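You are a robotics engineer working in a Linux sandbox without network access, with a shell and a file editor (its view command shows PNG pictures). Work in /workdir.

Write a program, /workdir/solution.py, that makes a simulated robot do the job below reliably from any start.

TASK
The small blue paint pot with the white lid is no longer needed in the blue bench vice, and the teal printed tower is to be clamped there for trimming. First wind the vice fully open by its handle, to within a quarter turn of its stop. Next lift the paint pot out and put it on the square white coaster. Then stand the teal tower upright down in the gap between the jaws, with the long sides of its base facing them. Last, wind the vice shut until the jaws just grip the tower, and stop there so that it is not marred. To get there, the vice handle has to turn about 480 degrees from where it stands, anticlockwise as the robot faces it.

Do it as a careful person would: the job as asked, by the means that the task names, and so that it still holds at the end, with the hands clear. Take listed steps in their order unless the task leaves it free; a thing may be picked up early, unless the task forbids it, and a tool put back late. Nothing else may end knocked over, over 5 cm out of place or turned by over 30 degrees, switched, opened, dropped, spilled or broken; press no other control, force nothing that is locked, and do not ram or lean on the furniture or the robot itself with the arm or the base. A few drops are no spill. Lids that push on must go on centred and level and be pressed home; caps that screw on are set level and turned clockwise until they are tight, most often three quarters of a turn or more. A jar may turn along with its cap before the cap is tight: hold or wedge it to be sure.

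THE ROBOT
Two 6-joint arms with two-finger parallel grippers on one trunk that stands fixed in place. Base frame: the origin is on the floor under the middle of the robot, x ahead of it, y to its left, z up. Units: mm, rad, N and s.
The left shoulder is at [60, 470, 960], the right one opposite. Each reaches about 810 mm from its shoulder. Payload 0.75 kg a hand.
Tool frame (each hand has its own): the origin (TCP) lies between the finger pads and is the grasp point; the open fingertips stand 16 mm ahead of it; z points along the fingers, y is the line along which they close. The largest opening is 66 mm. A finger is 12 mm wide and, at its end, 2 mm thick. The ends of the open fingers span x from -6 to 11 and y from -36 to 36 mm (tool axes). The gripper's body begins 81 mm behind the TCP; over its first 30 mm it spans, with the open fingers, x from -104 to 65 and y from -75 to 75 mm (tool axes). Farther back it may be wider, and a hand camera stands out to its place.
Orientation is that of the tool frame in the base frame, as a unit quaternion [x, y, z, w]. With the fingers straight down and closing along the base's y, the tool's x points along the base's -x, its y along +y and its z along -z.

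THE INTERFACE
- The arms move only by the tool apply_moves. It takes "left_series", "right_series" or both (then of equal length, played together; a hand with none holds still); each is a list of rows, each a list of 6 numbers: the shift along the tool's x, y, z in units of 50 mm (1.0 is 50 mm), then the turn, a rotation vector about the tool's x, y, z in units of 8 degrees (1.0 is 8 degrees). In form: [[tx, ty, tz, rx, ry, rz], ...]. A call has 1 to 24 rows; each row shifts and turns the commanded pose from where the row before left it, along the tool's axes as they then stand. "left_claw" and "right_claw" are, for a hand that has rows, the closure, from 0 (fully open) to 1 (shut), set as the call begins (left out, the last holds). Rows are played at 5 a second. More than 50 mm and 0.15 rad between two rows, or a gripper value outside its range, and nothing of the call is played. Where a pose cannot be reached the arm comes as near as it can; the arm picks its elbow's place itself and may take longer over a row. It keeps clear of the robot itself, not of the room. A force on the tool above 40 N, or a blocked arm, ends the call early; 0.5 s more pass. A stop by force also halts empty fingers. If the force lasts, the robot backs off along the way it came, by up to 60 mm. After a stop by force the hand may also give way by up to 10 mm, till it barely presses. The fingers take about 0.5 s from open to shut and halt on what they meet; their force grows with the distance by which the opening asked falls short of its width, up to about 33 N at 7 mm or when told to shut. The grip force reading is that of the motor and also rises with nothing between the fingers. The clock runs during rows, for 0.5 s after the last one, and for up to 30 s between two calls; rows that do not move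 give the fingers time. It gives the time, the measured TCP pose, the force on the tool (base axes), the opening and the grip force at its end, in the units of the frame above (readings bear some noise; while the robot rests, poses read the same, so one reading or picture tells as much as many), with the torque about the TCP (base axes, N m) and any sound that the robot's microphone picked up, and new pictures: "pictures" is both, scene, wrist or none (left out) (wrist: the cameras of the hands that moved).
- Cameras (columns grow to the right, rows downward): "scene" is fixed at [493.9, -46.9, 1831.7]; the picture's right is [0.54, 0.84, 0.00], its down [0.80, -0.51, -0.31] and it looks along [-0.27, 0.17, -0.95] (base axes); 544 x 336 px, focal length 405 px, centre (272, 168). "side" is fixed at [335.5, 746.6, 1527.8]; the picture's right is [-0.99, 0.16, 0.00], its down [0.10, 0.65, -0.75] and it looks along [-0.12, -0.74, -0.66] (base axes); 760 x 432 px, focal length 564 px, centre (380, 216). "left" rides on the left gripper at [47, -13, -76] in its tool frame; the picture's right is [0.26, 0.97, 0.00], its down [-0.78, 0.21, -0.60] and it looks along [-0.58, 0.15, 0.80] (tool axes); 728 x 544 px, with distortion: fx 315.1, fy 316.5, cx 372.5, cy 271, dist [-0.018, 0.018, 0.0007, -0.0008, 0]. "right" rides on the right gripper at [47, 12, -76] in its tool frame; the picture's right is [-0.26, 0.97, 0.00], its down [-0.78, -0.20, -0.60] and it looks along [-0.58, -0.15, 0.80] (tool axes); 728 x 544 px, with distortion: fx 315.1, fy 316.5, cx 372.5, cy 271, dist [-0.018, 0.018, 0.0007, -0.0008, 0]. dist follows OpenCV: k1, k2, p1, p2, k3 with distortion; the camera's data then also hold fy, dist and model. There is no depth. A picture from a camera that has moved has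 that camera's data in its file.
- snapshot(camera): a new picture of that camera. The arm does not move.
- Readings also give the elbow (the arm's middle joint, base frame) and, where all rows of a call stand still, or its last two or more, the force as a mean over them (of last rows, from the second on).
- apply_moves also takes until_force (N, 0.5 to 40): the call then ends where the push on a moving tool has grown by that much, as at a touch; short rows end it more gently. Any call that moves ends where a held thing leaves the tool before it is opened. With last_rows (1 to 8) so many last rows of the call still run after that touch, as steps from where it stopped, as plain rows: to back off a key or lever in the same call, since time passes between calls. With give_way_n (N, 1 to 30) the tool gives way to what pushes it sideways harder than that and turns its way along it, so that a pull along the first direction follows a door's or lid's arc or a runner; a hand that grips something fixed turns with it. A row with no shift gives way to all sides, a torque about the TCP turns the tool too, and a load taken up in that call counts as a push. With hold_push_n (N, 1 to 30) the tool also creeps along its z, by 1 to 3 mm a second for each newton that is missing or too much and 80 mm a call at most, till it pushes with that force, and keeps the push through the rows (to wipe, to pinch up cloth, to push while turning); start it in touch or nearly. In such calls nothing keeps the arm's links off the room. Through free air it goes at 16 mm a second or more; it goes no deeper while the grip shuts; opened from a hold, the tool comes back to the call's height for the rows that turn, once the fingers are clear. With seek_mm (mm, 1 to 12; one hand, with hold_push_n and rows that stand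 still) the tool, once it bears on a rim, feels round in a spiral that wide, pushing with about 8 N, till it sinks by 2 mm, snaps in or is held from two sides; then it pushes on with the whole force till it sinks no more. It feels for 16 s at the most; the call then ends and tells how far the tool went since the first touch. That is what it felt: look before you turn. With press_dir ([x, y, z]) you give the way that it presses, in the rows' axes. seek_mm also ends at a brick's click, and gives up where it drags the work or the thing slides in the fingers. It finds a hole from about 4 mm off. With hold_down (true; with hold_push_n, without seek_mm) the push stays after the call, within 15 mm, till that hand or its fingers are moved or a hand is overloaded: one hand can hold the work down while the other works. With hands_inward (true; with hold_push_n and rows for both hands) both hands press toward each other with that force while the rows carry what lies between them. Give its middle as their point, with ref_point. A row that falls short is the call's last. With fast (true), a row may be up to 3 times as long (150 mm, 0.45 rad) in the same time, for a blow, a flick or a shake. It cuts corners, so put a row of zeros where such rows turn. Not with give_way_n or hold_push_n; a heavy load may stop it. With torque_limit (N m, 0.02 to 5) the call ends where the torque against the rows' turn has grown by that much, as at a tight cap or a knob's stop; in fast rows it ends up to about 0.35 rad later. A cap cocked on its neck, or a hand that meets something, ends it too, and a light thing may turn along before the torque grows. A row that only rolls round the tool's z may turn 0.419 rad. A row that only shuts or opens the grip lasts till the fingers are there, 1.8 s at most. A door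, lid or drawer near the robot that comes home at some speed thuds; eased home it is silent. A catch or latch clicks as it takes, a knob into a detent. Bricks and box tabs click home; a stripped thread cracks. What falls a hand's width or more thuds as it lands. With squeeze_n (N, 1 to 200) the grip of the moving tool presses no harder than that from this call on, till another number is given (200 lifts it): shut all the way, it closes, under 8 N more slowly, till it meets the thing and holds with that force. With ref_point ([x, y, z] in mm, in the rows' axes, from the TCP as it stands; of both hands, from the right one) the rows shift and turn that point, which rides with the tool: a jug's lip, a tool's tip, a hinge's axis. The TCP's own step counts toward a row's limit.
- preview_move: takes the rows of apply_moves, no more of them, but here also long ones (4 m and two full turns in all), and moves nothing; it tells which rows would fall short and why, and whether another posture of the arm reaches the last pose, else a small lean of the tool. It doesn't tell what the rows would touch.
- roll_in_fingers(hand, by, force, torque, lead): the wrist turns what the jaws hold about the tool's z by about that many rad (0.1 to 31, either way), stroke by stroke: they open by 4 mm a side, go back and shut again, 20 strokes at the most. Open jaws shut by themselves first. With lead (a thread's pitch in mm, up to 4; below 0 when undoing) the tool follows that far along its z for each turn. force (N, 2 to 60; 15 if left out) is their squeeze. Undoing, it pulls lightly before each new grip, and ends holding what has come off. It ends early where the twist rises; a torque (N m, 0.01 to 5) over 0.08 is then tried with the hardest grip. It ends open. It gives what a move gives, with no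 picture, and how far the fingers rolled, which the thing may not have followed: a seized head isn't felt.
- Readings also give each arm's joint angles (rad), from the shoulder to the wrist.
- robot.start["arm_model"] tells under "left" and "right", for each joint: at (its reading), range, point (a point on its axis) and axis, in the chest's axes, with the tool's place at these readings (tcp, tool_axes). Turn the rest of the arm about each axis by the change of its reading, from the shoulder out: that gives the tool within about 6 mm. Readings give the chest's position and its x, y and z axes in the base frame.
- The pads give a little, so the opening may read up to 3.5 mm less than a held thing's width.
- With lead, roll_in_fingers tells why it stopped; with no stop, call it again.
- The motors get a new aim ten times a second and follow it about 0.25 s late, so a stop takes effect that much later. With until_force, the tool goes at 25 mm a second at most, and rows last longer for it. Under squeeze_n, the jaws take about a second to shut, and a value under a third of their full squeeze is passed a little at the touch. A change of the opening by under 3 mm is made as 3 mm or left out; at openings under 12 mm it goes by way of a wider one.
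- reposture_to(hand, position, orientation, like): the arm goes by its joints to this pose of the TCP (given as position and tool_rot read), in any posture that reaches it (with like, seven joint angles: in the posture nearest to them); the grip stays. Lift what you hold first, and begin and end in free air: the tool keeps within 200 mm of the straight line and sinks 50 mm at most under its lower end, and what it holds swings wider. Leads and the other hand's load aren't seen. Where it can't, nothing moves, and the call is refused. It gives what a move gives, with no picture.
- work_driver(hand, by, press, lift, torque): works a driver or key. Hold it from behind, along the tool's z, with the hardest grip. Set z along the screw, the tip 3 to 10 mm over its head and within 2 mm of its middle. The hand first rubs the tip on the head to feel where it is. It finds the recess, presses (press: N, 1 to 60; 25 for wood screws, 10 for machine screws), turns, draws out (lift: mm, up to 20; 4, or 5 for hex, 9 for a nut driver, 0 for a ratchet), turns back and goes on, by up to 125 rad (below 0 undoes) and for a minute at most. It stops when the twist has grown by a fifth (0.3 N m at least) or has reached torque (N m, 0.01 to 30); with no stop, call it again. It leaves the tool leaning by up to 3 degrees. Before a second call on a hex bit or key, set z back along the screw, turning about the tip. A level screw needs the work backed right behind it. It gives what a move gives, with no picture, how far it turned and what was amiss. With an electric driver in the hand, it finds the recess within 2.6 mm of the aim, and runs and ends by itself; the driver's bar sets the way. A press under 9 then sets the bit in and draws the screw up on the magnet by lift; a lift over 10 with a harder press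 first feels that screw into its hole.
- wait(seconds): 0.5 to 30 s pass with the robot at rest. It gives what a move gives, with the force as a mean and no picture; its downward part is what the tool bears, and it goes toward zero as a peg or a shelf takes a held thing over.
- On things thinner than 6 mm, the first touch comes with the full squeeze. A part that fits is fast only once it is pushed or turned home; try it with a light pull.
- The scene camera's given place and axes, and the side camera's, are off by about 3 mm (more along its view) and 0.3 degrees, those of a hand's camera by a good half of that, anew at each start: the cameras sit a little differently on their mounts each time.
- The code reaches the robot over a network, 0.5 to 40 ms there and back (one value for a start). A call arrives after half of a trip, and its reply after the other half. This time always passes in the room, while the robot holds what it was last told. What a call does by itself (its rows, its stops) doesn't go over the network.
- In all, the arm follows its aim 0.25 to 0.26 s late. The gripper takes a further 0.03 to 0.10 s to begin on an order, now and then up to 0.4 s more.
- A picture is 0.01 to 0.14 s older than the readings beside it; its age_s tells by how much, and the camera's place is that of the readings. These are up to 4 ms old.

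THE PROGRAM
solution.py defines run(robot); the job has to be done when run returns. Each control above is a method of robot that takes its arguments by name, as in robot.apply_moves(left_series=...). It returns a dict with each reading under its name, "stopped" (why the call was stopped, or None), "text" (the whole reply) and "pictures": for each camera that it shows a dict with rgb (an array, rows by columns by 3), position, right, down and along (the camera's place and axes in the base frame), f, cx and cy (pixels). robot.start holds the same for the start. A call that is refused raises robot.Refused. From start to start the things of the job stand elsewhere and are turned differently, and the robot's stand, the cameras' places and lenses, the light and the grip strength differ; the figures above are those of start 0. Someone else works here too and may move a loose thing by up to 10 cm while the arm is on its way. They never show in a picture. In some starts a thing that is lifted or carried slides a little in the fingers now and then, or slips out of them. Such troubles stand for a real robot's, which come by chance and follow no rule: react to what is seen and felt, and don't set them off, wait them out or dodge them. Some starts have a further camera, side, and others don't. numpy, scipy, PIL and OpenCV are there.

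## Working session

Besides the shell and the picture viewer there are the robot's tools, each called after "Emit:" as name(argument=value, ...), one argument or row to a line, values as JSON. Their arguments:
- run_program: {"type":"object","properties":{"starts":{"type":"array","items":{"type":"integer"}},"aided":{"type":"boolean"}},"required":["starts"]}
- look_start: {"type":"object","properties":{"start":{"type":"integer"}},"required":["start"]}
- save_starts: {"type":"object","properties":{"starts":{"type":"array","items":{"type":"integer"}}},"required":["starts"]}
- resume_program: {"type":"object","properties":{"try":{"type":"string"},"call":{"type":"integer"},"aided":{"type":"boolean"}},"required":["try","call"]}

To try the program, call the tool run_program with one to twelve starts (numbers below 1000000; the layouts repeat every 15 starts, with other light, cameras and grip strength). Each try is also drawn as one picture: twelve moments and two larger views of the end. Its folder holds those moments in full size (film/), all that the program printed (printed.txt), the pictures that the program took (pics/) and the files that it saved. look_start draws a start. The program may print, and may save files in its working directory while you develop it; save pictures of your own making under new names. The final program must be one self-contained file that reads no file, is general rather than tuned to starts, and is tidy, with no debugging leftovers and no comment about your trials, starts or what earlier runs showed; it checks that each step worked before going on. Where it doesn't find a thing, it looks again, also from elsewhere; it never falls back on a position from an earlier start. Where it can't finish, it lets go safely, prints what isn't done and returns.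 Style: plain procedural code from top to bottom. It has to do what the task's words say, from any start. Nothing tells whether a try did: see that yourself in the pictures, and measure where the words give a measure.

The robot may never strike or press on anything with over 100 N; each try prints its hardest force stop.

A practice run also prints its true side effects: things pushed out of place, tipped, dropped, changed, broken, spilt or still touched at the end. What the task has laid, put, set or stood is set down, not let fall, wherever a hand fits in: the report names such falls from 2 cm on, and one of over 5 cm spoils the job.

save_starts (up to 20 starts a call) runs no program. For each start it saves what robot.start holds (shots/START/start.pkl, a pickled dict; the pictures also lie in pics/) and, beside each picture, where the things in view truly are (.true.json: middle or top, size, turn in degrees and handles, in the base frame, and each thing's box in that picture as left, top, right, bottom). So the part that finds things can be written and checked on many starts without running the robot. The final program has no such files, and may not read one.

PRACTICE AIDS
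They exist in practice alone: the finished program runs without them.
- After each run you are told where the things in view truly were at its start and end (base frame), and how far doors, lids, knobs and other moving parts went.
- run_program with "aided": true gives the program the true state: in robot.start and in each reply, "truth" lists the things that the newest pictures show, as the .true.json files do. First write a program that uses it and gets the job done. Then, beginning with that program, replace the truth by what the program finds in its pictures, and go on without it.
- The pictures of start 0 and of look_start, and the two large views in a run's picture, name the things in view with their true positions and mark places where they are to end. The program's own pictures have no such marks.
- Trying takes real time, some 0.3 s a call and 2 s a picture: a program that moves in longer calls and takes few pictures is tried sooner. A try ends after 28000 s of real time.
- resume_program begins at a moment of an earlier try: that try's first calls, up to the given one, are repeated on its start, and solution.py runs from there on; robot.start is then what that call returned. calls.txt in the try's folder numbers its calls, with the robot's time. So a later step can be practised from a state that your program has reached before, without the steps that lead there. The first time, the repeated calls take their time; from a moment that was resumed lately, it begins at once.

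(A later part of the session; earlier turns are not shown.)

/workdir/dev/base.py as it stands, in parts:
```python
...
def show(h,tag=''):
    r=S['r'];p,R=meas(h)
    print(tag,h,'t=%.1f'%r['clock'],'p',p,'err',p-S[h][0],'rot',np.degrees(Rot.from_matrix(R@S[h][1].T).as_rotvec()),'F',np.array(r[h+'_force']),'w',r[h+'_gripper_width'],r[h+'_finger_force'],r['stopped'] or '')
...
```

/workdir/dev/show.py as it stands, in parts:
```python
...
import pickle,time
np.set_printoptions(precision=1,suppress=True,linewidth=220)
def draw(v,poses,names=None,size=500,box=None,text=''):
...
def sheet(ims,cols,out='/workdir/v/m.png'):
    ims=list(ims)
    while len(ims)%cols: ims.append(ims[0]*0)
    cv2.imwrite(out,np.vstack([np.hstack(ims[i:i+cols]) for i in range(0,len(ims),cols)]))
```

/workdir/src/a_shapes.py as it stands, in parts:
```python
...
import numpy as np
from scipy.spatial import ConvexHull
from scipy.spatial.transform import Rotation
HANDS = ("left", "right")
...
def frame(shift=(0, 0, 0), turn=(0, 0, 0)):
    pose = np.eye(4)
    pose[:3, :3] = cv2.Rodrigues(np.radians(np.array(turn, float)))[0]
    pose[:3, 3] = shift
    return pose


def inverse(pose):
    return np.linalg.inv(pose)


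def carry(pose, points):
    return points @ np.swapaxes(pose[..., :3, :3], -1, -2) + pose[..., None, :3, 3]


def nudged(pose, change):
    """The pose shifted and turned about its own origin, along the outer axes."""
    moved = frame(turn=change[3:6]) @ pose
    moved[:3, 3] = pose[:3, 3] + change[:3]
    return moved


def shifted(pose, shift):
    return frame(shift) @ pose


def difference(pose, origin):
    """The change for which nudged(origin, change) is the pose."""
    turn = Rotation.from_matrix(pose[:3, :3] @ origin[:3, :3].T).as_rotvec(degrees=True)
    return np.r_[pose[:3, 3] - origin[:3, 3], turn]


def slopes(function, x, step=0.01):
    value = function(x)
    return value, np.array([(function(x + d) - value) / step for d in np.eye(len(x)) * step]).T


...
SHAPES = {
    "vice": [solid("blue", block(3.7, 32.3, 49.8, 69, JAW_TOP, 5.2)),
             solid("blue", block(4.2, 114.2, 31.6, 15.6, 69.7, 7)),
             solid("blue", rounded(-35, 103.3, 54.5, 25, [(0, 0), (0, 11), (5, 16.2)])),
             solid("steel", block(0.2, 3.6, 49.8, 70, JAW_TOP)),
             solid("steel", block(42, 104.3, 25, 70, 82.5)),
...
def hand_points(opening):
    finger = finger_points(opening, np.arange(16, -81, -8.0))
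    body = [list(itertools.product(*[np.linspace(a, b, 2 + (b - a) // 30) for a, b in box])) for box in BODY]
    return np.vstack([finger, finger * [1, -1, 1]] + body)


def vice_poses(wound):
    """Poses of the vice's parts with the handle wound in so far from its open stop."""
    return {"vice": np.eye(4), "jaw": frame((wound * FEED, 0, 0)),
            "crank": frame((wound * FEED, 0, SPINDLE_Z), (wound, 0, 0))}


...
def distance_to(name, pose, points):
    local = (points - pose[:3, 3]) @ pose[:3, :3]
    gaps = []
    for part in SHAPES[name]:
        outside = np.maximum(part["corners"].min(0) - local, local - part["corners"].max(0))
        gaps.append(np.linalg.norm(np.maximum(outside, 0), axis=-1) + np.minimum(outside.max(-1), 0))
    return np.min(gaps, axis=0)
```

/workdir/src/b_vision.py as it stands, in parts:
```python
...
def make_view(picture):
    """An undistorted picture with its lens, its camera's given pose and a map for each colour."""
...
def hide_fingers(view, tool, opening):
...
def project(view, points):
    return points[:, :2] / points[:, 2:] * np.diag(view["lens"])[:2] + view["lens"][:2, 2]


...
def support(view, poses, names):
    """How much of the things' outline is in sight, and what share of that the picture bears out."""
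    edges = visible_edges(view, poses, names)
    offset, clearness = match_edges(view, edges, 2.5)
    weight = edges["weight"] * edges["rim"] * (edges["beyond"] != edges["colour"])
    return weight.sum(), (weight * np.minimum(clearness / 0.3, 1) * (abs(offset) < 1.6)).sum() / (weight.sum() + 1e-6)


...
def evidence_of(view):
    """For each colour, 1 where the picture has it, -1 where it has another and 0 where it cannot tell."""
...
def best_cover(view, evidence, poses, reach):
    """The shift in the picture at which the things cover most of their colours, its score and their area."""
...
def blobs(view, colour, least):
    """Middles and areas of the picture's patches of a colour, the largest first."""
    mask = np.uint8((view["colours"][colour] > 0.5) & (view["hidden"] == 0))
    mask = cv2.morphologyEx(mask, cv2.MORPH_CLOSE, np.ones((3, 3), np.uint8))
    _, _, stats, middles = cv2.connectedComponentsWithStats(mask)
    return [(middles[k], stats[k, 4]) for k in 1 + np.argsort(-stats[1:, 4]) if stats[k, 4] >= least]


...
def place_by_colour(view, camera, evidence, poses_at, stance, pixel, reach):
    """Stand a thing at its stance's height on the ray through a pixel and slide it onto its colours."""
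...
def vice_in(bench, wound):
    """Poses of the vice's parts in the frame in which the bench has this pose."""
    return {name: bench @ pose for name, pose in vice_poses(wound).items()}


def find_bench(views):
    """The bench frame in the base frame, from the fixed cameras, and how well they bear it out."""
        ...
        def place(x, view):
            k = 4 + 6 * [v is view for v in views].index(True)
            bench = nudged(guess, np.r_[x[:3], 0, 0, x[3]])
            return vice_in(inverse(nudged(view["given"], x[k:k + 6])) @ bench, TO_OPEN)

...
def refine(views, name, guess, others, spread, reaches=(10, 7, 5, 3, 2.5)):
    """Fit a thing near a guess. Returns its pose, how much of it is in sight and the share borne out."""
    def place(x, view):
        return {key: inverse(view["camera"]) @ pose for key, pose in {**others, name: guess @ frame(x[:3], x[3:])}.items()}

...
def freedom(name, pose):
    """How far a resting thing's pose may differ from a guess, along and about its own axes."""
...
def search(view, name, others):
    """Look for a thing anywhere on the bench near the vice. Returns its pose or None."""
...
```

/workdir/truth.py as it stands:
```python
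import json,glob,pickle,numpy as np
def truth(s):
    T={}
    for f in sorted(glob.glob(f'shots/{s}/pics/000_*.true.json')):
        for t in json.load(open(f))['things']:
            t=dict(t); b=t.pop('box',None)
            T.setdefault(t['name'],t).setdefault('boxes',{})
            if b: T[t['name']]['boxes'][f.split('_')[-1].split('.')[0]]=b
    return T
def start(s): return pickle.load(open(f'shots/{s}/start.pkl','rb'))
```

```bash
cd /workdir; cat > src/c_arms.py <<'EOF'


# ---------------------------------------------------------------- arms
# An arm's joints are its swing, the pitch of its upper arm, the bend of its elbow and the roll, pitch and roll
# of its wrist. Its errors are the six joints' offsets, its camera's shift and the bench's shift and yaw.

WRIST_TO_TOOL = Rotation.from_euler("y", 90, degrees=True)
ERROR_SPREAD = np.array([1.5, 1.5, 1.5, 3, 3, 3, 1.7, 1.7, 1.7, 8, 8, 12, 0.7])
ERROR_DRIFT = np.array([0.06, 0.06, 0.06, 0.12, 0.12, 0.12, 0, 0, 0, 0, 0, 0, 0])
VIEW_SPREAD = np.array([0.7, 0.7, 0.7, 0.2, 0.2, 0.2])
FRICTION_LAG = np.array([0.1, 0.8, 0.55, 0.25, 0.25, 0.25])


def euler(axes, angles):
    return Rotation.from_euler(axes, np.stack(angles, axis=-1), degrees=True)


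def wrist_joints(swing, pitch, tool_axes):
    return (euler("ZY", [swing, pitch]).inv() * Rotation.from_matrix(tool_axes) * WRIST_TO_TOOL.inv()).as_euler("XYX", True)


def make_arm(start, hand):
    model = start["arm_model"][hand]
    used = [k for k, (low, high) in enumerate(model["range"]) if high > low]
    chest = frame(start["chest position"])
    chest[:3, :3] = np.transpose(start["chest axes"])
    shoulder, elbow, wrist, tcp = carry(chest, np.array([model["point"][used[k]] for k in (1, 2, 4)] + [model["tcp"]]))
    links = np.array([elbow - shoulder, wrist - elbow, tcp - wrist])
    lengths = np.linalg.norm(links, axis=1)
    swing = np.arctan2(wrist[1] - shoulder[1], wrist[0] - shoulder[0])
    ahead, across = np.array([np.cos(swing), np.sin(swing), 0]), np.array([-np.sin(swing), np.cos(swing), 0])
    upper, fore = np.degrees(np.arctan2(-links[:2, 2], links[:2] @ ahead))
    tool_axes = chest[:3, :3] @ np.transpose(model["tool_axes"])
    joints = np.r_[np.degrees(swing), upper, fore - upper, wrist_joints(np.degrees(swing), fore, tool_axes)]
    axes = np.array(model["axis"])[used] @ chest[:3, :3].T
    signs = np.sign((axes * [(0, 0, 1), across, across, links[1], np.cross(links[1], links[2]), links[2]]).sum(1))
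    zeros = joints - signs * np.degrees(model["at"])[used]
    low, high = np.sort(zeros + signs * np.degrees(model["range"])[used].T, axis=0)
    low[2], low[4] = 10, 12     # keep off a straight elbow and a straight wrist
    return dict(hand=hand, shoulder=shoulder, lengths=lengths, used=used, signs=signs, zeros=zeros, low=low, high=high,
                errors=np.zeros(13), doubt=np.diag(ERROR_SPREAD ** 2), lead=np.zeros(6), held=None)


def forward(arm, joints):
    """The tool's pose and the elbow's place in the base frame, for one or many sets of joints."""
    swing, pitch, bend, *wrist = np.transpose(joints)
    fore = euler("ZY", [swing, pitch + bend])
    tool = fore * euler("XYX", wrist) * WRIST_TO_TOOL
    elbow = arm["shoulder"] + euler("ZY", [swing, pitch]).apply([arm["lengths"][0], 0, 0])
    pose = np.broadcast_to(np.eye(4), np.shape(swing) + (4, 4)).copy()
    pose[..., :3, :3] = tool.as_matrix()
    pose[..., :3, 3] = elbow + fore.apply([arm["lengths"][1], 0, 0]) + tool.apply([0, 0, arm["lengths"][2]])
    return pose, elbow


def bench_for(job, errors):
    return nudged(job["bench"], np.r_[errors[9:12], 0, 0, errors[12]])


def joints_for(job, arm, poses):
    """The joint readings at which the tool truly has these poses."""
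    poses = bench_for(job, arm["errors"]) @ poses
    upper, fore, hand = arm["lengths"]
    x, y, z = np.transpose(poses[..., :3, 3] - hand * poses[..., :3, 2] - arm["shoulder"])
    bend = np.arccos(np.clip((x * x + y * y + z * z - upper ** 2 - fore ** 2) / (2 * upper * fore), -1, 1))
    pitch = -np.arctan2(z, np.hypot(x, y)) - np.arctan2(fore * np.sin(bend), upper + fore * np.cos(bend))
    swing, pitch, bend = np.degrees([np.arctan2(y, x), pitch, bend])
    wrist = wrist_joints(swing, pitch + bend, poses[..., :3, :3])
    return np.concatenate([np.stack([swing, pitch, bend], axis=-1), wrist], axis=-1) - arm["errors"][:6]


def tool_at(job, arm, joints, errors=None):
    """Where the tool truly is at these joint readings."""
    errors = arm["errors"] if errors is None else errors
    return inverse(bench_for(job, errors)) @ forward(arm, joints + errors[:6])[0]


def slack(arm, joints):
    """How far the joints are from their limits."""
    bend = joints[..., 2] + arm["errors"][2] - arm["low"][2]
    return np.minimum(np.minimum(joints - arm["low"], arm["high"] - joints).min(-1), bend)


def take_reading(job, reply):
    for hand, arm in job["arms"].items():
        arm["joints"] = arm["zeros"] + arm["signs"] * np.degrees(reply[hand + "_joint angles"])[arm["used"]]
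        arm["read"] = frame(reply[hand + "_position"])
        arm["read"][:3, :3] = Rotation.from_quat(reply[hand + "_tool_rot"]).as_matrix()
        arm["opening"] = reply[hand + "_gripper_width"]


def tool_of(job, arm):
    return tool_at(job, arm, arm["joints"])


# ---------------------------------------------------------------- room to move

def room_for(job, points, without=()):
    """The least distance from each set of points to the bench and to the things on it."""
    x, y, z = np.moveaxis(points, -1, 0)
    clutter = np.maximum(z - 50, np.minimum(170 - x, 370 - abs(y)))
    tall = np.maximum(z - 220, np.maximum(130 - x, 310 - abs(y)))
    gaps = [np.maximum(np.minimum(z, np.minimum(clutter, tall)), -90 - x), z + 30]
    gaps += [distance_to(name, pose, points) for name, pose in {**vice_poses(job["wound"]), **job["things"]}.items()
             if name not in without]
    return np.min(gaps, axis=(0, -1))


def outline_of(job, arm, joints):
    """Points on the hand, its load and the forearm's middle line, for each set of joints."""
    tools = tool_at(job, arm, joints)
    points = hand_points(66 if arm["held"] is None else arm["opening"])
    if arm["held"] is not None:
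        points = np.vstack([points] + [carry(arm["grip"], part["corners"][::3]) for part in SHAPES[arm["held"]]])
    elbow = carry(inverse(job["bench"]), forward(arm, joints)[1][..., None, :])
    wrist = carry(tools, np.array([[0, 0, -arm["lengths"][2]]]))
    return np.concatenate([carry(tools, points)] + [wrist + t * (elbow - wrist) for t in (0.25, 0.5, 0.75, 1)], axis=-2)


def room_along(job, arm, path):
    """The room that the arm has at each set of joints, from the things and from the other arm."""
    other = next(a for a in job["arms"].values() if a is not arm)
    points = outline_of(job, arm, path)
    apart = cKDTree(outline_of(job, other, other["joints"])).query(points[:, ::3])[0].min(1) - 45
    return np.minimum(room_for(job, points), apart)


# ---------------------------------------------------------------- moving

def call(job, arm, rows, claw=None, **options):
    if claw is not None:
        options[arm["hand"] + "_claw"] = float(claw)
    reply = job["robot"].apply_moves(**{arm["hand"] + "_series": np.array(rows, float).tolist()}, **options)
    take_reading(job, reply)
    return reply


def set_fingers(job, arm, opening, **options):
    call(job, arm, np.zeros((7, 6)), claw=1 - opening / 66, **options)


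def drive(job, arm, path, anew=True, **options):
    """Take the arm through the sets of joints, aiming ahead by its friction. Returns whether it got through."""
    if anew:
        arm["goal"] = arm["joints"]
        arm["aim"] = forward(arm, arm["joints"] + arm["lead"])[0]
    rows = []
    for joints in path:
        arm["lead"] = np.clip(arm["lead"] + 4 * (joints - arm["goal"]), -FRICTION_LAG, FRICTION_LAG)
        arm["goal"] = joints
        aim = forward(arm, joints + arm["lead"])[0]
        change = difference(aim, arm["aim"])
        for _ in range(count := int(max(np.linalg.norm(change[:3]) / 48, np.linalg.norm(change[3:]) / 8.4)) + 1):
            rows.append((change.reshape(2, 3) / count @ arm["aim"][:3, :3] / [[50], [8]]).ravel())
            arm["aim"] = nudged(arm["aim"], change / count)
    for first in range(0, len(rows), 24):
        reply = call(job, arm, rows[first:first + 24], **options)
        if reply["stopped"] or "out of reach" in reply["text"]:
            arm["lead"] = np.zeros(6)
            return False
    return True


def eased(length, step):
    """Shares of a way that is covered in steps no longer than this, gently at both ends."""
    return (1 - np.cos(np.linspace(0, np.pi, int(np.pi / 2 * length / step) + 2)[1:])) / 2


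def straight(job, arm, pose, step=15, **options):
    """Move the tool straight to a pose, as far as it is in reach."""
    now = tool_of(job, arm)
    change = difference(pose, now)
    shares = eased(max(np.linalg.norm(change[:3]), 4 * np.linalg.norm(change[3:])), step)
    path = joints_for(job, arm, np.array([nudged(now, share * change) for share in shares]))
    in_reach = np.minimum.accumulate(slack(arm, path)) > min(0, slack(arm, arm["joints"]) - 1)
    return drive(job, arm, path[in_reach], **options) and in_reach.all()


def settle(job, arm, pose, within=1.2):
    """Work off what is left between the tool and a pose close by. Returns the distance that remains."""
    for _ in range(5):
        miss = difference(pose, tool_of(job, arm))
        if np.linalg.norm(miss[:3]) < within and np.linalg.norm(miss[3:]) < within:
            break
        straight(job, arm, pose, 3)
    return np.linalg.norm(pose[:3, 3] - tool_of(job, arm)[:3, 3])


def travel(job, arm, joints):
    """Take the arm to a set of joints, in an arc that is as high as it needs to keep clear."""
    start, options = arm["joints"], []
    length = np.linalg.norm(np.diff(forward(arm, np.linspace(start, joints, 6))[0][:, :3, 3], axis=0), axis=1).sum()
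    for lift in (0, 6, 12, 20, 30):
        shares = eased(max(length + 12 * lift, 5 * abs(joints - start).max()), 45 if arm["held"] is None else 32)
        path = start + np.outer(shares, joints - start)
        path[:, 1] = np.maximum(path[:, 1] - lift * np.sqrt(abs(np.sin(np.pi * shares))), arm["low"][1] + 3)
        room = room_along(job, arm, np.vstack([start, path]))
        wanted = np.minimum(40, np.minimum(room[0] + 150 * shares, room[-1] + 150 * (1 - shares))) - 8
        options.append((max(0, (wanted - room[1:]).max()), lift, path))
        if options[-1][0] == 0:
            break
    return drive(job, arm, min(options, key=lambda option: option[:2])[2])


def pointing(position, yaw, tilt):
    """A tool pose: straight down, then tilted outward along a heading."""
    return frame(position, (0, 0, yaw)) @ frame(turn=(0, 180 - tilt, 0))


def park(job, arm):
    """Fold the arm up near its shoulder, high and out of the cameras' way."""
    side = np.sign(arm["shoulder"][1])
    pose = pointing(arm["shoulder"] + [190, -70 * side, 210], -20 * side, 20)
    travel(job, arm, joints_for(job, arm, inverse(job["bench"]) @ pose))
EOF
sed -i 's/from scipy.spatial import ConvexHull/from scipy.spatial import ConvexHull, cKDTree/' src/a_shapes.py
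cat > dev/t5.py <<'EOF'
exec(open('/workdir/dev/show.py').read())
def mkjob(s):
    d=start(s);T=truth(s);V=np.array(T['vice jaw']['centre'])+[25,0,-68]
    job=dict(arms={h:make_arm(d,h) for h in HANDS},bench=frame(V),wound=480,things={})
    take_reading(job,d);return job
if __name__=='__main__':
  for s in (0,3,5):
    job=mkjob(s)
    for h,a in job['arms'].items():
        print(s,h,a['lengths'],a['signs'],a['zeros'].round(2),a['low'],a['high'],a['joints'],difference(forward(a,a['joints'])[0],a['read']).round(2),joints_for(job,a,tool_of(job,a))-a['joints'])
        side=np.sign(a['shoulder'][1]);print(joints_for(job,a,inverse(job['bench'])@pointing(a['shoulder'] + [190, -70 * side, 210], -20 * side, 20)))
  for run,s in(('006_start0',0),('006_start5',5)):
    job=mkjob(s);E=[]
    for t,r in pickle.load(open(f'runs/{run}/log.pkl','rb')):
        if 'clock' in r:
            take_reading(job,r)
            for h,a in job['arms'].items():E.append(difference(forward(a,a['joints'])[0],a['read']))
    print(np.mean(E,0).round(2),np.std(E,0).round(2),np.abs(E).max(0).round(2))
EOF
sed -i 's/np.set_printoptions(precision=1/np.set_printoptions(precision=2/' dev/show.py; python3 dev/t5.py
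```

```text
0 left [305.88 299.95 199.72] [-1.  1.  1. -1.  1. -1.] [ -0.03 -78.77 -11.22   0.03  -0.04  -0.03] [-175.03 -182.77   10.   -174.97   12.   -175.03] [174.97  -8.77 166.78 175.03 125.96 174.97] [-49.93 -71.27  57.71  -0.08 104.24 -49.82] [ 0.18  0.4  -0.39  0.01  0.04 -0.02] [ 0.  0. -0.  0.  0.  0.]
[ -20.34 -116.92   92.31    0.12   94.62   -0.31]
0 right [305.81 300.11 199.8 ] [1. 1. 1. 1. 1. 1.] [ -0.03 -78.76 -11.23  -0.04  -0.02   0.02] [-175.03 -182.76   10.   -175.04   12.   -174.98] [174.97  -8.76 166.77 174.96 125.98 175.02] [ 62.08 -38.08   2.75  -0.04 125.4   62.01] [ 0.15  0.13  0.11  0.04 -0.    0.04] [ 0.  0. -0. -0.  0.  0.]
[  20.34 -116.95   92.3    -0.12   94.65    0.31]
3 left [305.88 299.99 199.72] [-1.  1.  1. -1.  1. -1.] [  0.01 -78.78 -11.22   0.04  -0.03  -0.01] [-174.99 -182.78   10.   -174.96   12.   -175.02] [175.01  -8.78 166.78 175.04 125.97 174.99] [-61.7  -45.09  16.8    0.04 119.09 -61.61] [ 0.13 -0.09 -0.49  0.03  0.   -0.07] [ 0.  0. -0. -0.  0.  0.]
[ -20.34 -116.93   92.31    0.12   94.62   -0.31]
3 right [305.81 300.01 199.71] [1. 1. 1. 1. 1. 1.] [ -0.01 -78.77 -11.24  -0.03  -0.02   0.02] [-175.01 -182.77   10.   -175.03   12.   -174.98] [174.99  -8.77 166.76 174.97 125.98 175.02] [ 48.87 -81.69  63.87  -0.03 108.49  48.84] [ 0.09 -0.42  0.09 -0.07  0.08 -0.1 ] [ 0.  0.  0.  0. -0.  0.]
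[  20.34 -116.94   92.31   -0.12   94.63    0.31]
5 left [305.85 299.99 199.71] [-1.  1.  1. -1.  1. -1.] [ -0.01 -78.77 -11.22   0.04  -0.03  -0.03] [-175.01 -182.77   10.   -174.96   12.   -175.03] [174.99  -8.77 166.78 175.04 125.97 174.97] [-59.48 -70.58  56.79  -0.08 104.48 -59.45] [ 0.22  0.42  0.03  0.1  -0.04  0.06] [ 0.  0. -0. -0.  0.  0.]
[ -20.34 -116.93   92.31    0.12   94.62   -0.31]
5 right [305.81 300.07 199.81] [1. 1. 1. 1. 1. 1.] [ -0.02 -78.77 -11.24  -0.04  -0.01   0.03] [-175.02 -182.77   10.   -175.04   12.   -174.97] [174.98  -8.77 166.76 174.96 125.99 175.03] [ 60.77 -55.05  33.74  -0.04 112.    60.65] [-0.1  -0.06 -0.07 -0.05 -0.04 -0.01] [ 0.  0. -0. -0.  0.  0.]
[  20.34 -116.95   92.3    -0.12   94.65    0.31]
[ 0.16  0.1  -0.24  0.01 -0.    0.  ] [0.24 0.22 0.26 0.05 0.06 0.05] [0.68 0.65 0.97 0.13 0.16 0.13]
[ 0.16  0.04 -0.04  0.01 -0.02 -0.02] [0.28 0.21 0.3  0.08 0.06 0.07] [0.81 0.51 0.86 0.17 0.12 0.15]
```

```bash
cd /workdir; cat > src/d_plans.py <<'EOF'


# ---------------------------------------------------------------- choosing a grip

STAND_OFF = 70.0        # the hand comes in along its fingers from this far back
LIFT = 62.0             # a thing is lifted and lowered straight over this height


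def grips_on(name):
    """Tool poses in a thing's own frame, each with what it costs over the best kind of grip."""
    if name == "pot":
        ways = itertools.product((-4, 5, 24), range(0, 360, 15), range(-90, 91, 10))
        return [(pointing((0, 0, height), yaw, tilt) @ frame((0, 0, -3)),
                 (height > 10) * 1.5 + (tilt < 0) * 2 + max(0, abs(tilt) - 50) / 10) for height, yaw, tilt in ways]
    ways = itertools.product((TOWER_HALF - 11,), range(0, 360, 90), range(-90, 91, 5))
    return [(pointing((0, 0, height), yaw, tilt), (yaw % 180 == 0) * 4 + (tilt < 0) * 3 + abs(tilt - 35) / 20)
            for height, yaw, tilt in ways]


def ways_at(tools):
    """Each tool pose with those on the straight ways to and from it."""
    return np.stack([tools, tools @ frame((0, 0, -STAND_OFF / 2)), tools @ frame((0, 0, -STAND_OFF)),
                     shifted(tools, (0, 0, LIFT))], axis=1)


def reach_cost(job, arm, tools):
    joints = joints_for(job, arm, ways_at(tools).reshape(-1, 4, 4)).reshape(len(tools), -1, 6)
    free = slack(arm, joints).min(1)
    smooth = np.ptp(joints, axis=1).max(1) < 50
    return np.where((free > 4) & smooth, np.maximum(0, 20 - free) / 3, np.inf)


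def room_cost(job, tools, name):
    room = room_for(job, carry(ways_at(tools)[:, :3], hand_points(66)).reshape(len(tools), -1, 3), [name])
    return np.where(room > 2, np.maximum(0, 12 - room) * 0.8, np.inf)


def best_move(job, name, pose, places):
    """The cheapest way to take a thing from a pose to one of the places: cost, arm, grip and place."""
    grips, kinds = map(np.array, zip(*grips_on(name)))
    best = (np.inf, None, None, None)
    for arm in job["arms"].values():
        costs = kinds + reach_cost(job, arm, pose @ grips)
        usable = np.flatnonzero(costs < best[0])
        if len(usable):
            costs[usable] += room_cost(job, pose @ grips[usable], name)
        pairs = np.array(list(itertools.product(np.flatnonzero(costs < best[0]), range(len(places)))))
        if len(pairs) == 0:
            continue
        tools = places[pairs[:, 1]] @ grips[pairs[:, 0]]
        totals = costs[pairs[:, 0]] + reach_cost(job, arm, tools)
        for batch in np.array_split(np.argsort(totals), len(totals) // 60 + 1):
            if totals[batch[0]] >= best[0]:
                break
            totals[batch] += room_cost(job, tools[batch], name)
            k = batch[totals[batch].argmin()]
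            if totals[k] < best[0]:
                best = (totals[k], arm, grips[pairs[k, 0]], places[pairs[k, 1]])
    return best


def goal_places(job, name):
    if name == "pot":
        return np.array([frame(job["things"]["coaster"][:3, 3] + [0, 0, POT_HALF], (0, 0, yaw)) for yaw in range(0, 360, 15)])
    return np.array([frame((-TOWER_BASE / 2 - 7, 0, GAP_FLOOR + TOWER_HALF), (0, 0, yaw)) for yaw in (0, 180)])
EOF
cat > dev/t6.py <<'EOF'
__name__='x'
exec(open('/workdir/dev/t5.py').read())
def desc(job,arm,t):
    return 'z%s x%s q%s room %.0f'%(t[:3,2],t[:3,0],joints_for(job,arm,t).round(),room_for(job,carry(t,hand_points(66)),[name]))
for s in (2,4,13,3,14,6,0,10,5,11):
    job=mkjob(s);job['wound']=15
    job['things']=dict(pot=frame((-4.5,5,133.5),(0,71,0)),tower=frame((36,-210,39)),coaster=frame((36,190,6)))
    for name in('pot','tower'):
        t0=time.time()
        c,arm,g,p=best_move(job,name,job['things'][name],goal_places(job,name))
        if arm is None: print(s,job['bench'][:2,3],name,'none');continue
        print(s,job['bench'][:2,3],name,'%.1f'%c,arm['hand'],'h %.0f beta %.0f'%(g[2,3],np.degrees(np.arctan2(-g[2,0],-g[2,2]))),'%.1fs'%(time.time()-t0))
        if len(sys.argv)>1:print('    ',desc(job,arm,job['things'][name]@g),'\n    ',desc(job,arm,p@g))
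        job['things'][name]=p
EOF
python3 dev/t6.py v
```

```text
2 [494. -80.] pot none
2 [494. -80.] tower 7.4 right h 28 beta 35 0.2s
     z[ 0.57  0.   -0.82] x[-0.82  0.   -0.57] q[ 27. -64.  92. -29.  33.  47.] room 49 
     z[ 0.57  0.   -0.82] x[-0.82  0.   -0.57] q[ 52. -50.  57. -31.  63.  61.] room 8
4 [494.  20.] pot none
4 [494.  20.] tower 8.6 right h 28 beta 60 0.2s
     z[ 0.87  0.   -0.5 ] x[-0.5   0.   -0.87] q[ 43. -56.  94. -90.  36. 115.] room 49 
     z[ 0.87  0.   -0.5 ] x[-0.5   0.   -0.87] q[ 64. -35.  43. -60.  63.  84.] room 8
13 [494. -30.] pot none
13 [494. -30.] tower 7.6 right h 28 beta 40 0.2s
     z[ 0.64  0.   -0.77] x[-0.77  0.   -0.64] q[ 34. -61.  90. -41.  33.  64.] room 49 
     z[ 0.64  0.   -0.77] x[-0.77  0.   -0.64] q[ 57. -42.  46. -36.  67.  66.] room 8
3 [444. -80.] pot 15.5 right h 25 beta 80 0.5s
     z[ 0.15  0.25 -0.96] x[-0.99 -0.04 -0.16] q[ 43. -47.  46.   5.  76.  38.] room 4 
     z[ 0.95  0.25 -0.17] x[-0.17 -0.04 -0.98] q[ 67. -18.  37. -92.  51. 106.] room 11
3 [444. -80.] tower 4.5 right h 28 beta 35 0.2s
     z[ 0.57  0.   -0.82] x[-0.82  0.   -0.57] q[ 31. -71. 103. -34.  32.  56.] room 49 
     z[ 0.57  0.   -0.82] x[-0.82  0.   -0.57] q[ 57. -56.  67. -33.  63.  68.] room 12
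14 [444. -30.] pot none
14 [444. -30.] tower 7.4 right h 28 beta 35 0.2s
     z[ 0.57  0.   -0.82] x[-0.82  0.   -0.57] q[ 37. -66.  96. -36.  36.  62.] room 49 
     z[ 0.57  0.   -0.82] x[-0.82  0.   -0.57] q[ 60. -47.  52. -32.  69.  68.] room 8
6 [444.  70.] pot 11.8 left h 25 beta 80 0.5s
     z[ 0.15 -0.25 -0.96] x[-0.99  0.04 -0.16] q[-43. -47.  46.  -5.  76. -38.] room 4 
     z[ 0.95  0.25 -0.17] x[-0.17 -0.04 -0.98] q[ -49.  -54.  110.  107.   67. -147.] room 11
6 [444.  70.] tower 6.6 right h 28 beta 65 0.2s
     z[ 0.    0.91 -0.42] x[-0.   -0.42 -0.91] q[  20.  -48.   84.   79.   60. -119.] room 18 
     z[ 0.    0.91 -0.42] x[-0.   -0.42 -0.91] q[ 44. -42.  59.  71.  43. -88.] room 6
0 [394.  70.] pot 6.9 left h 25 beta 80 0.6s
     z[ 0.16  0.   -0.99] x[-0.99  0.   -0.16] q[-51. -47.  43.   7.  88. -51.] room 13 
     z[ 0.95  0.25 -0.17] x[-0.17 -0.04 -0.98] q[ -56.  -57.  117.  102.   72. -150.] room 11
0 [394.  70.] tower 6.6 right h 28 beta 65 0.2s
     z[ 0.    0.91 -0.42] x[-0.   -0.42 -0.91] q[  22.  -55.   97.   84.   58. -125.] room 18 
     z[ 0.    0.91 -0.42] x[-0.   -0.42 -0.91] q[ 49. -49.  71.  77.  38. -94.] room 6
10 [394.  20.] pot 12.3 left h 25 beta 80 0.6s
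     z[ 0.15 -0.25 -0.96] x[-0.99  0.04 -0.16] q[-51. -47.  45.  -3.  75. -47.] room 4 
     z[ 0.95  0.25 -0.17] x[-0.17 -0.04 -0.98] q[ -60.  -52.  107.   96.   73. -145.] room 11
10 [394.  20.] tower 4.5 right h 28 beta 40 0.2s
     z[ 0.64  0.   -0.77] x[-0.77  0.   -0.64] q[ 49. -67. 100. -49.  40.  83.] room 49 
     z[ 0.64  0.   -0.77] x[-0.77  0.   -0.64] q[ 69. -43.  46. -39.  74.  76.] room 12
5 [344.  20.] pot 8.8 left h 25 beta 70 0.8s
     z[-0.03 -0.24 -0.97] x[-1.    0.09  0.01] q[-52. -49.  47. -10.  81. -46.] room 5 
     z[ 0.91 -0.24 -0.34] x[-0.33  0.09 -0.94] q[ -57.  -71.  131.  124.   50. -153.] room 28
5 [344.  20.] tower 4.3 right h 28 beta 35 0.2s
     z[ 0.57  0.   -0.82] x[-0.82  0.   -0.57] q[ 54. -72. 104. -42.  44.  81.] room 49 
     z[ 0.57  0.   -0.82] x[-0.82  0.   -0.57] q[ 73. -46.  50. -34.  77.  78.] room 12
11 [344.  70.] pot 4.9 left h 25 beta 70 0.7s
     z[-0.02  0.   -1.  ] x[-1.    0.    0.02] q[-52. -49.  47.  -1.  93. -52.] room 14 
     z[ 0.94  0.   -0.34] x[-0.34  0.   -0.94] q[ -58.  -72.  132.  108.   57. -149.] room 28
11 [344.  70.] tower 6.6 right h 28 beta 65 0.2s
     z[ 0.    0.91 -0.42] x[-0.   -0.42 -0.91] q[  25.  -61.  108.   89.   55. -130.] room 18 
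     z[ 0.    0.91 -0.42] x[-0.   -0.42 -0.91] q[ 53. -55.  80.  83.  33. -99.] room 6
```

```bash
cd /workdir; cat dev/e3.py; cat > dev/t7.py <<'EOF'
exec(open('/workdir/dev/show.py').read())
out=[]
for run in('002_start0','003_start0','004_start0','006_start0','006_start5'):
    for t,r in pickle.load(open(f'runs/{run}/log.pkl','rb')):
        for c,p in r.get('pictures',{}).items():
            if c in HANDS:
                v=make_view(p);b=blobs(v,'teal',800)
                if b:
                    m,a=b[0]
                    if 50<m[0]<680 and 50<m[1]<490: out.append((a,run,t,c,m,v))
out.sort(key=lambda o:-o[0]);ims=[]
for a,run,t,c,m,v in out[:8]:
    w=170;s=380/w;M=np.array([[s,0,190-s*m[0]],[0,s,190-s*m[1]]])
    ims.append(cv2.warpAffine(v['rgb'],M,(380,380),flags=cv2.INTER_CUBIC)[...,::-1]);print(a,run,t,c)
sheet(ims,4)
EOF
python3 dev/t7.py
```

```text
def run(robot):
    init(robot)
    V=np.array(TR(robot.start,'vice jaw')['centre'])+[25,0,-68]
    rng=np.random.default_rng(1)
    for h,o,sg in(('left','right',1),('right','left',-1)):
        go(o,[([230,-sg*330,1150],ori(0))],'away')
        a=Arm(robot.start,h);n=0
        for k in range(400):
            q=np.array(S['r'][h+'_joint angles'])[a.idx]
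            R=ori(rng.uniform(-25,50),-sg*rng.uniform(-30,110),0)
            d=R@np.array([-.33+rng.normal()*.08,rng.normal()*.08+.1*sg,.93]);d/=np.linalg.norm(d)
            cam=V+[rng.uniform(-70,20),0,80]-d*rng.uniform(190,280)
            p=cam-R@np.array([47,-12*sg,-76])
            if p[2]<V[2]+165 or p[1]*sg<-120:continue
            if path_ok(a,q,*S[h],p,R) is None:continue
            go(h,[(p,R)],'v%d'%n,still=2,pictures='wrist');n+=1
            if n>=16:break
    dump()
8014 006_start5 v9 left
7410 006_start0 v10 left
7121 006_start0 v7 right
7081 002_start0 r2 right
7050 006_start5 v15 right
7004 006_start5 v12 right
6441 006_start5 v8 right
6283 006_start5 v13 right
```

View /workdir/v/m.png

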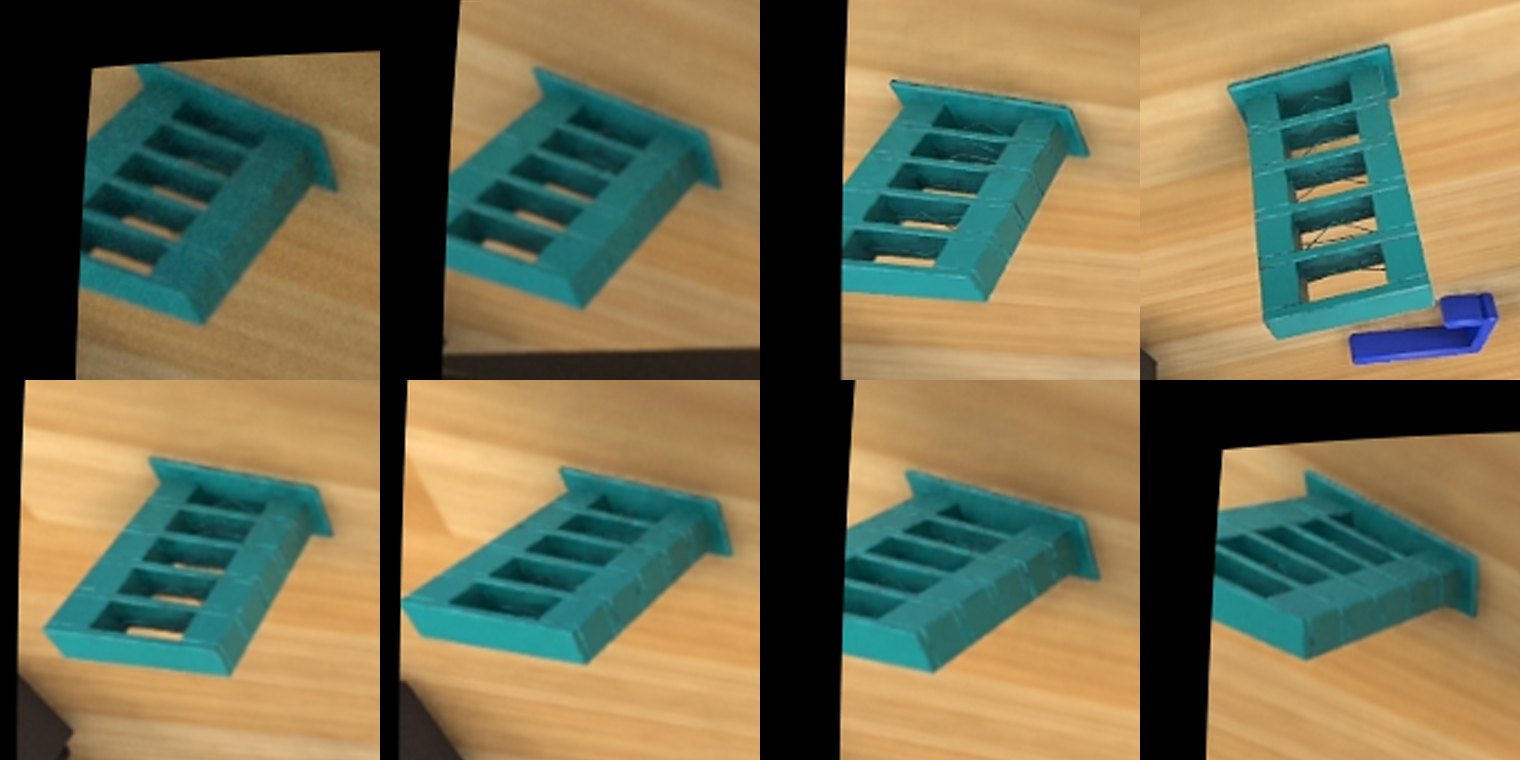

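```bash
cd /workdir; git init -q 2>/dev/null; cat > src/e_looking.py <<'EOF'


# ---------------------------------------------------------------- looking

def in_camera(view, poses):
    return {name: inverse(view["camera"]) @ pose for name, pose in poses.items()}


def all_but(job, name):
    """Poses of everything that is known to be on the bench, save one thing."""
    return {key: pose for key, pose in {**vice_poses(job["wound"]), **job["things"]}.items() if key != name}


def correct_arm(job, arm, view):
    """Fit the vice in a hand's picture, and learn from it how far the arm's readings are off."""
    mount = inverse(arm["read"]) @ view["given"]

    def camera_for(errors):
        return tool_at(job, arm, arm["joints"], errors) @ shifted(mount, errors[6:9])

    view["camera"] = expected = camera_for(arm["errors"])
    arm["doubt"] = arm["doubt"] + np.diag(ERROR_DRIFT ** 2)
    _, effect = slopes(lambda errors: difference(camera_for(errors), expected), arm["errors"])
    spread = effect @ arm["doubt"] @ effect.T + np.diag(VIEW_SPREAD ** 2)
    scene = all_but(job, None)
    if arm["held"] is not None:
        scene[arm["held"]] = tool_of(job, arm) @ arm["grip"]

    def place(x, _):
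        return {name: inverse(nudged(expected, x)) @ pose for name, pose in scene.items()}

    def vice_pixel(x):
        return project(view, carry(place(x, view)["vice"], np.array([[0.0, 0, 70]])))[0]

    if support(view, place(np.zeros(6), view), ("vice", "jaw"))[0] < 40:
        return False
    _, pixel_slopes = slopes(vice_pixel, np.zeros(6))
    pixel_spread = pixel_slopes @ spread @ pixel_slopes.T
    reach = int(np.clip(3.5 * np.sqrt(pixel_spread.diagonal().max()), 4, 70))
    shift, _, _ = best_cover(view, {"blue": evidence_of(view)["blue"]}, in_camera(view, vice_poses(job["wound"])), reach)
    first = spread @ pixel_slopes.T @ np.linalg.solve(pixel_spread + 9 * np.eye(2), shift)
    reaches = [r for r in (14, 14, 10, 10) if r < reach] + [7, 5, 3, 2.5]
    x, information = fit([view], ("vice", "jaw"), place, first, spread, reaches)
    seen, share = support(view, place(x, view), ("vice", "jaw"))
    note("vice", arm["hand"], view, place(x, view), "seen %.0f share %.2f" % (seen, share), x, "reach", reach)
    if seen < 40 or share < 0.6:
        return False
    gain = arm["doubt"] @ effect.T @ inverse(spread)
    arm["errors"] = arm["errors"] + gain @ x
    arm["doubt"] = arm["doubt"] - gain @ (spread - inverse(inverse(spread) + information)) @ gain.T
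    view["camera"] = nudged(expected, x)
    return True


def hand_view(job, arm):
    reply = call(job, arm, np.zeros((2, 6)), pictures="wrist")
    view = make_view(reply["pictures"][arm["hand"]])
    hide_fingers(view, arm["read"], arm["opening"])
    view["sure"] = correct_arm(job, arm, view)
    return view


def fixed_views(job):
    views = []
    for name in job["cameras"]:
        views.append(make_view(job["robot"].snapshot(camera=name)["pictures"][name]))
        views[-1]["camera"] = job["cameras"][name]
    return views


def survey(job):
    """Find the vice with the fixed cameras, and those cameras from the vice. Returns their views."""
    views = fixed_views(job)
    bench, share = find_bench(views)
    if share < 0.5:
        return None
    job["bench"] = bench
    for name, view in zip(job["cameras"], views):
        given = inverse(bench) @ view["given"]
        x, _ = fit([view], ("vice", "jaw"), lambda x, _: vice_in(inverse(nudged(given, x)), job["wound"]),
                   np.zeros(6), [3, 3, 4, 0.3, 0.3, 0.3], (4, 3, 2))
        job["cameras"][name] = view["camera"] = nudged(given, x)
    return views


def sighted(job, view, name, guess):
    """A thing's pose if the picture has it near a guess, else None."""
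    if (inverse(view["camera"]) @ guess)[2, 3] < 40:
        return None
    pixel = project(view, (inverse(view["camera"]) @ guess)[None, :3, 3])[0]
    reach = int(4 + 15 * view["lens"][0, 0] / np.linalg.norm(guess[:3, 3] - view["camera"][:3, 3]))
    _, _, slid = place_by_colour(view, view["camera"], evidence_of(view), lambda p: {name: p}, guess, pixel, reach)
    fits = [refine([view], name, first, all_but(job, name), freedom(name, first)) for first in (guess, slid)
            if np.linalg.norm(first[:3, 3] - guess[:3, 3]) < 40]
    pose, seen, share = max(fits, key=lambda f: f[1] * (f[2] - 0.4))
    note(name, "", view, in_camera(view, {name: pose}), "seen %.0f share %.2f" % (seen, share), difference(pose, guess))
    return pose if seen > 15 and share > 0.6 else None


def locate(job, name, views):
    """Bring a thing's pose up to date from pictures. Returns whether they show it."""
    for view in views:
        pose = sighted(job, view, name, job["things"][name]) if name in job["things"] else None
        if pose is None:
            pose = search(view, name, all_but(job, name))
            note(name, "search", view, {} if pose is None else in_camera(view, {name: pose}), pose is not None and pose[:3, 3])
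        if pose is not None:
            job["things"][name] = pose
            return True
    return False


def look_at(job, arm, target, yaw, tilt, distance=230):
    """Take a hand to where its camera sees a point, with the tool as near to a heading and tilt as it can be."""
    mount = job["mounts"][arm["hand"]]
    sight = np.array([-0.27, 0, 0.96])
    ways = np.array(list(itertools.product(range(-90, 91, 15), range(-45, 46, 15), (0, 40, 90, 150))))
    tools = np.array([pointing(target, yaw + turn, tilt + lean) @ frame(-mount[:3, 3] - sight * (distance + farther))
                      for turn, lean, farther in ways])
    joints = joints_for(job, arm, tools)
    costs = abs(ways) @ [1 / 30, 1 / 15, 1 / 30] + np.maximum(0, 15 - slack(arm, joints)) / 3
    usable = [k for k in np.argsort(costs) if slack(arm, joints[k]) > 4][:60]
    if not usable:
        return None
    costs = costs[usable] + np.maximum(0, 45 - room_along(job, arm, joints[usable])) / 3
    travel(job, arm, joints[usable[costs.argmin()]])
    return hand_view(job, arm)
EOF
cat > dev/t8.py <<'EOF'
__name__='x'
exec(open('/workdir/dev/t5.py').read())
IM=[]
def note(name,tag,view,poses,*a):
    print('   ',name,tag,*a)
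    if name==sys.argv[1] and poses: IM.append(draw(view,poses,[n for n in poses if name!='vice' or n in VICE],size=250,text=str(a[0])))
for run,s in(('006_start0',0),('006_start5',5)):
    job=mkjob(s);job['bench']=nudged(job['bench'],np.array([5,-6,10,0,0,.4]))
    job['things']=dict(pot=frame((-4.5,5,133.5),(0,74,0)),tower=frame((36,-210,39)),coaster=frame((36,190,6)))
    T0=dict(job['things'])
    for t,r in pickle.load(open(f'runs/{run}/log.pkl','rb'))[1:]:
        for c,p in r.get('pictures',{}).items():
            take_reading(job,r);arm=job['arms'][c]
            v=make_view(p);hide_fingers(v,arm['read'],arm['opening']);t0=time.time()
            if sys.argv[1]!='vice': n0=note;note=lambda *a:0
            ok=correct_arm(job,arm,v)
            if sys.argv[1]!='vice':
                note=n0;sighted(job,v,sys.argv[1],T0[sys.argv[1]])
    for a in job['arms'].values():print(a['errors'],np.sqrt(a['doubt'].diagonal()))
sheet(IM[:48],8)
EOF
python3 dev/t8.py vice | cut -c1-200
```

```text
    vice left seen 399 share 0.85 [ 6.24 -4.76  9.84 -4.65  1.29 -3.44] reach 70
    vice left seen 389 share 0.78 [ 2.14  0.93  0.39  1.51 -0.29  0.34] reach 18
    vice left seen 451 share 0.87 [ 0.06 -0.4   0.55  0.11  0.28 -0.12] reach 9
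    vice left seen 375 share 0.86 [ 0.31  0.32  1.19 -0.08  0.08 -0.1 ] reach 11
    vice left seen 317 share 0.81 [ 0.23  0.26  0.73  0.07 -0.07  0.02] reach 8
    vice left seen 288 share 0.83 [-0.47  0.18  0.33  0.08 -0.   -0.02] reach 7
    vice left seen 451 share 0.88 [ 0.21  0.02  0.12  0.   -0.02  0.  ] reach 8
    vice left seen 349 share 0.92 [-0.25 -0.23  0.36  0.09 -0.13 -0.07] reach 8
    vice left seen 320 share 0.89 [ 0.34  0.64 -0.13  0.08 -0.05  0.16] reach 8
    vice left seen 319 share 0.87 [-0.04 -0.25  0.05 -0.03 -0.14 -0.07] reach 7
    vice left seen 312 share 0.79 [-0.15  0.21 -0.28  0.1  -0.01  0.06] reach 7
    vice left seen 463 share 0.81 [ 0.32 -0.43 -0.21 -0.21  0.12 -0.01] reach 9
    vice left seen 404 share 0.88 [ 0.43  0.28  0.52 -0.08  0.08 -0.01] reach 9
    vice left seen 468 share 0.87 [ 0.61  0.16  0.05 -0.09  0.08 -0.01] reach 9
    vice left seen 353 share 0.82 [ 0.14 -0.    0.25 -0.1  -0.02  0.  ] reach 7
    vice left seen 435 share 0.76 [ 0.24  0.09 -0.5   0.02 -0.01  0.01] reach 9
    vice right seen 332 share 0.85 [-7.07  1.95  9.88  3.02 -1.09  2.32] reach 70
    vice right seen 346 share 0.91 [-0.03 -0.76 -0.8  -0.2   0.01  0.24] reach 15
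    vice right seen 458 share 0.94 [ 1.62 -0.37  0.09  0.12  0.1  -0.75] reach 13
    vice right seen 301 share 0.93 [ 0.04 -0.27 -0.04  0.02 -0.11  0.03] reach 8
    vice right seen 285 share 0.80 [-0.19  0.09 -0.12  0.03  0.01  0.03] reach 7
    vice right seen 300 share 0.85 [-0.22  0.08 -0.    0.01 -0.05 -0.03] reach 7
    vice right seen 417 share 0.73 [-0.71 -0.41  0.07  0.01  0.01 -0.17] reach 11
    vice right seen 310 share 0.84 [ 0.13  0.05 -0.87 -0.08 -0.05  0.06] reach 8
    vice right seen 325 share 0.98 [-0.03  0.13  0.45  0.06  0.02  0.05] reach 9
    vice right seen 432 share 0.89 [ 0.81 -0.38 -0.15 -0.03  0.01 -0.22] reach 10
    vice right seen 401 share 0.85 [-0.12  0.09 -0.15  0.05 -0.05 -0.01] reach 8
    vice right seen 417 share 0.75 [ 0.49 -0.33  0.04 -0.02 -0.06  0.02] reach 9
    vice right seen 308 share 0.73 [-0.48 -0.23  0.88 -0.02 -0.06 -0.06] reach 10
    vice right seen 417 share 0.80 [ 0.39  0.06  0.5   0.08  0.06 -0.02] reach 10
    vice right seen 263 share 0.92 [-0.13 -0.06 -0.2  -0.05  0.02  0.07] reach 7
    vice right seen 370 share 0.94 [ 0.23 -0.13  0.13  0.08 -0.04  0.07] reach 8
[ 1.44 -0.09 -0.38 -4.82 -0.23  4.96 -1.68  1.79 -0.29 -1.87  1.85 -9.33 -0.29] [0.53 0.17 0.22 0.16 0.21 0.22 0.51 0.49 0.95 3.69 3.12 1.63 0.52]
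[ 0.31  0.14 -0.18 -0.07 -3.85 -0.51 -0.23 -0.52 -0.05  6.35  7.54 -8.72  0.01] [0.49 0.26 0.3  0.16 0.21 0.23 0.74 0.67 1.09 4.56 3.14 1.89 0.48]
    vice left seen 463 share 0.82 [ 3.3  -6.82  8.48 -0.73  0.19 -1.61] reach 70
    vice left seen 416 share 0.80 [ 2.76 -0.4   0.49  1.22 -0.47  0.25] reach 17
    vice left seen 418 share 0.87 [-0.27 -0.71  0.37 -0.01  0.2  -0.08] reach 9
    vice left seen 317 share 0.81 [0.44 0.86 0.9  0.03 0.12 0.03] reach 11
    vice left seen 322 share 0.80 [ 0.26 -0.2   0.54 -0.03 -0.17 -0.  ] reach 9
    vice left seen 298 share 0.83 [-0.68 -0.33  0.28 -0.03 -0.08 -0.09] reach 7
    vice left seen 353 share 0.88 [-0.43  0.36 -0.75  0.34 -0.02  0.03] reach 8
    vice left seen 339 share 0.89 [ 1.09  0.49  0.06  0.03 -0.25  0.09] reach 8
    vice left seen 335 share 0.88 [-0.53 -0.26  0.   -0.05 -0.03 -0.  ] reach 7
    vice left seen 350 share 0.79 [-0.39 -0.09 -0.56  0.05 -0.01  0.02] reach 8
    vice left seen 441 share 0.83 [ 0.65 -0.95  0.04 -0.23 -0.    0.1 ] reach 9
    vice left seen 416 share 0.83 [ 0.64  0.43  0.96 -0.11  0.09 -0.08] reach 8
    vice left seen 464 share 0.89 [ 0.54  0.45  0.68 -0.02  0.09 -0.04] reach 8
    vice left seen 323 share 0.80 [-0.36  0.01  0.11 -0.03  0.1  -0.01] reach 7
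    vice left seen 419 share 0.74 [ 0.54 -0.03  0.11 -0.02 -0.07  0.02] reach 9
    vice left seen 302 share 0.86 [-0.27 -0.17 -0.41  0.09 -0.08 -0.19] reach 7
    vice right seen 324 share 0.93 [-0.33 -1.79  9.67  0.6  -2.44  1.45] reach 70
    vice right seen 404 share 0.92 [ 1.34  5.92  0.42 -0.53  0.68 -0.11] reach 20
    vice right seen 367 share 0.79 [ 0.42  0.09  0.03  0.06  0.1  -0.07] reach 9
    vice right seen 408 share 0.88 [ 0.46  0.39  0.32  0.21 -0.11  0.03] reach 8
    vice right seen 448 share 0.92 [-0.26 -0.19  0.31  0.02  0.16 -0.07] reach 8
    vice right seen 465 share 0.86 [ 0.57 -0.45  0.91  0.01  0.08 -0.03] reach 8
    vice right seen 346 share 0.93 [-0.09 -0.35  0.04 -0.02 -0.22  0.06] reach 9
    vice right seen 298 share 0.88 [-0.29  0.37 -0.08  0.13  0.05  0.09] reach 6
    vice right seen 407 share 0.90 [ 0.53 -0.53 -0.16 -0.12  0.07 -0.04] reach 8
    vice right seen 349 share 0.84 [-0.01 -0.03 -0.07 -0.02 -0.01  0.04] reach 7
    vice right seen 320 share 0.84 [-0.1   0.28  0.41  0.18 -0.09  0.  ] reach 7
    vice right seen 459 share 0.91 [-0.54 -0.46 -0.36  0.22  0.09 -0.07] reach 11
    vice right seen 379 share 0.78 [ 0.02 -0.12 -0.18 -0.05 -0.02 -0.09] reach 8
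    vice right seen 381 share 0.90 [-0.11  0.16 -0.26 -0.01  0.02  0.09] reach 7
    vice right seen 399 share 0.74 [-0.76 -0.14 -0.26 -0.04  0.08 -0.06] reach 11
    vice right seen 374 share 0.82 [ 0.63 -0.07 -0.5  -0.07 -0.11  0.03] reach 7
[  0.45   0.19   0.09  -0.76   0.06   2.48  -1.93   0.49  -0.46  -1.14   6.5  -10.68  -0.28] [0.53 0.18 0.23 0.16 0.22 0.24 0.57 0.54 1.04 4.08 2.69 1.8  0.52]
[ 0.83  0.29 -0.16 -2.17 -0.52  0.62 -2.03 -0.26 -0.2  -2.09  3.49 -7.86 -0.42] [0.52 0.25 0.28 0.16 0.29 0.29 0.55 0.56 1.12 4.4  2.75 2.22 0.51]
```

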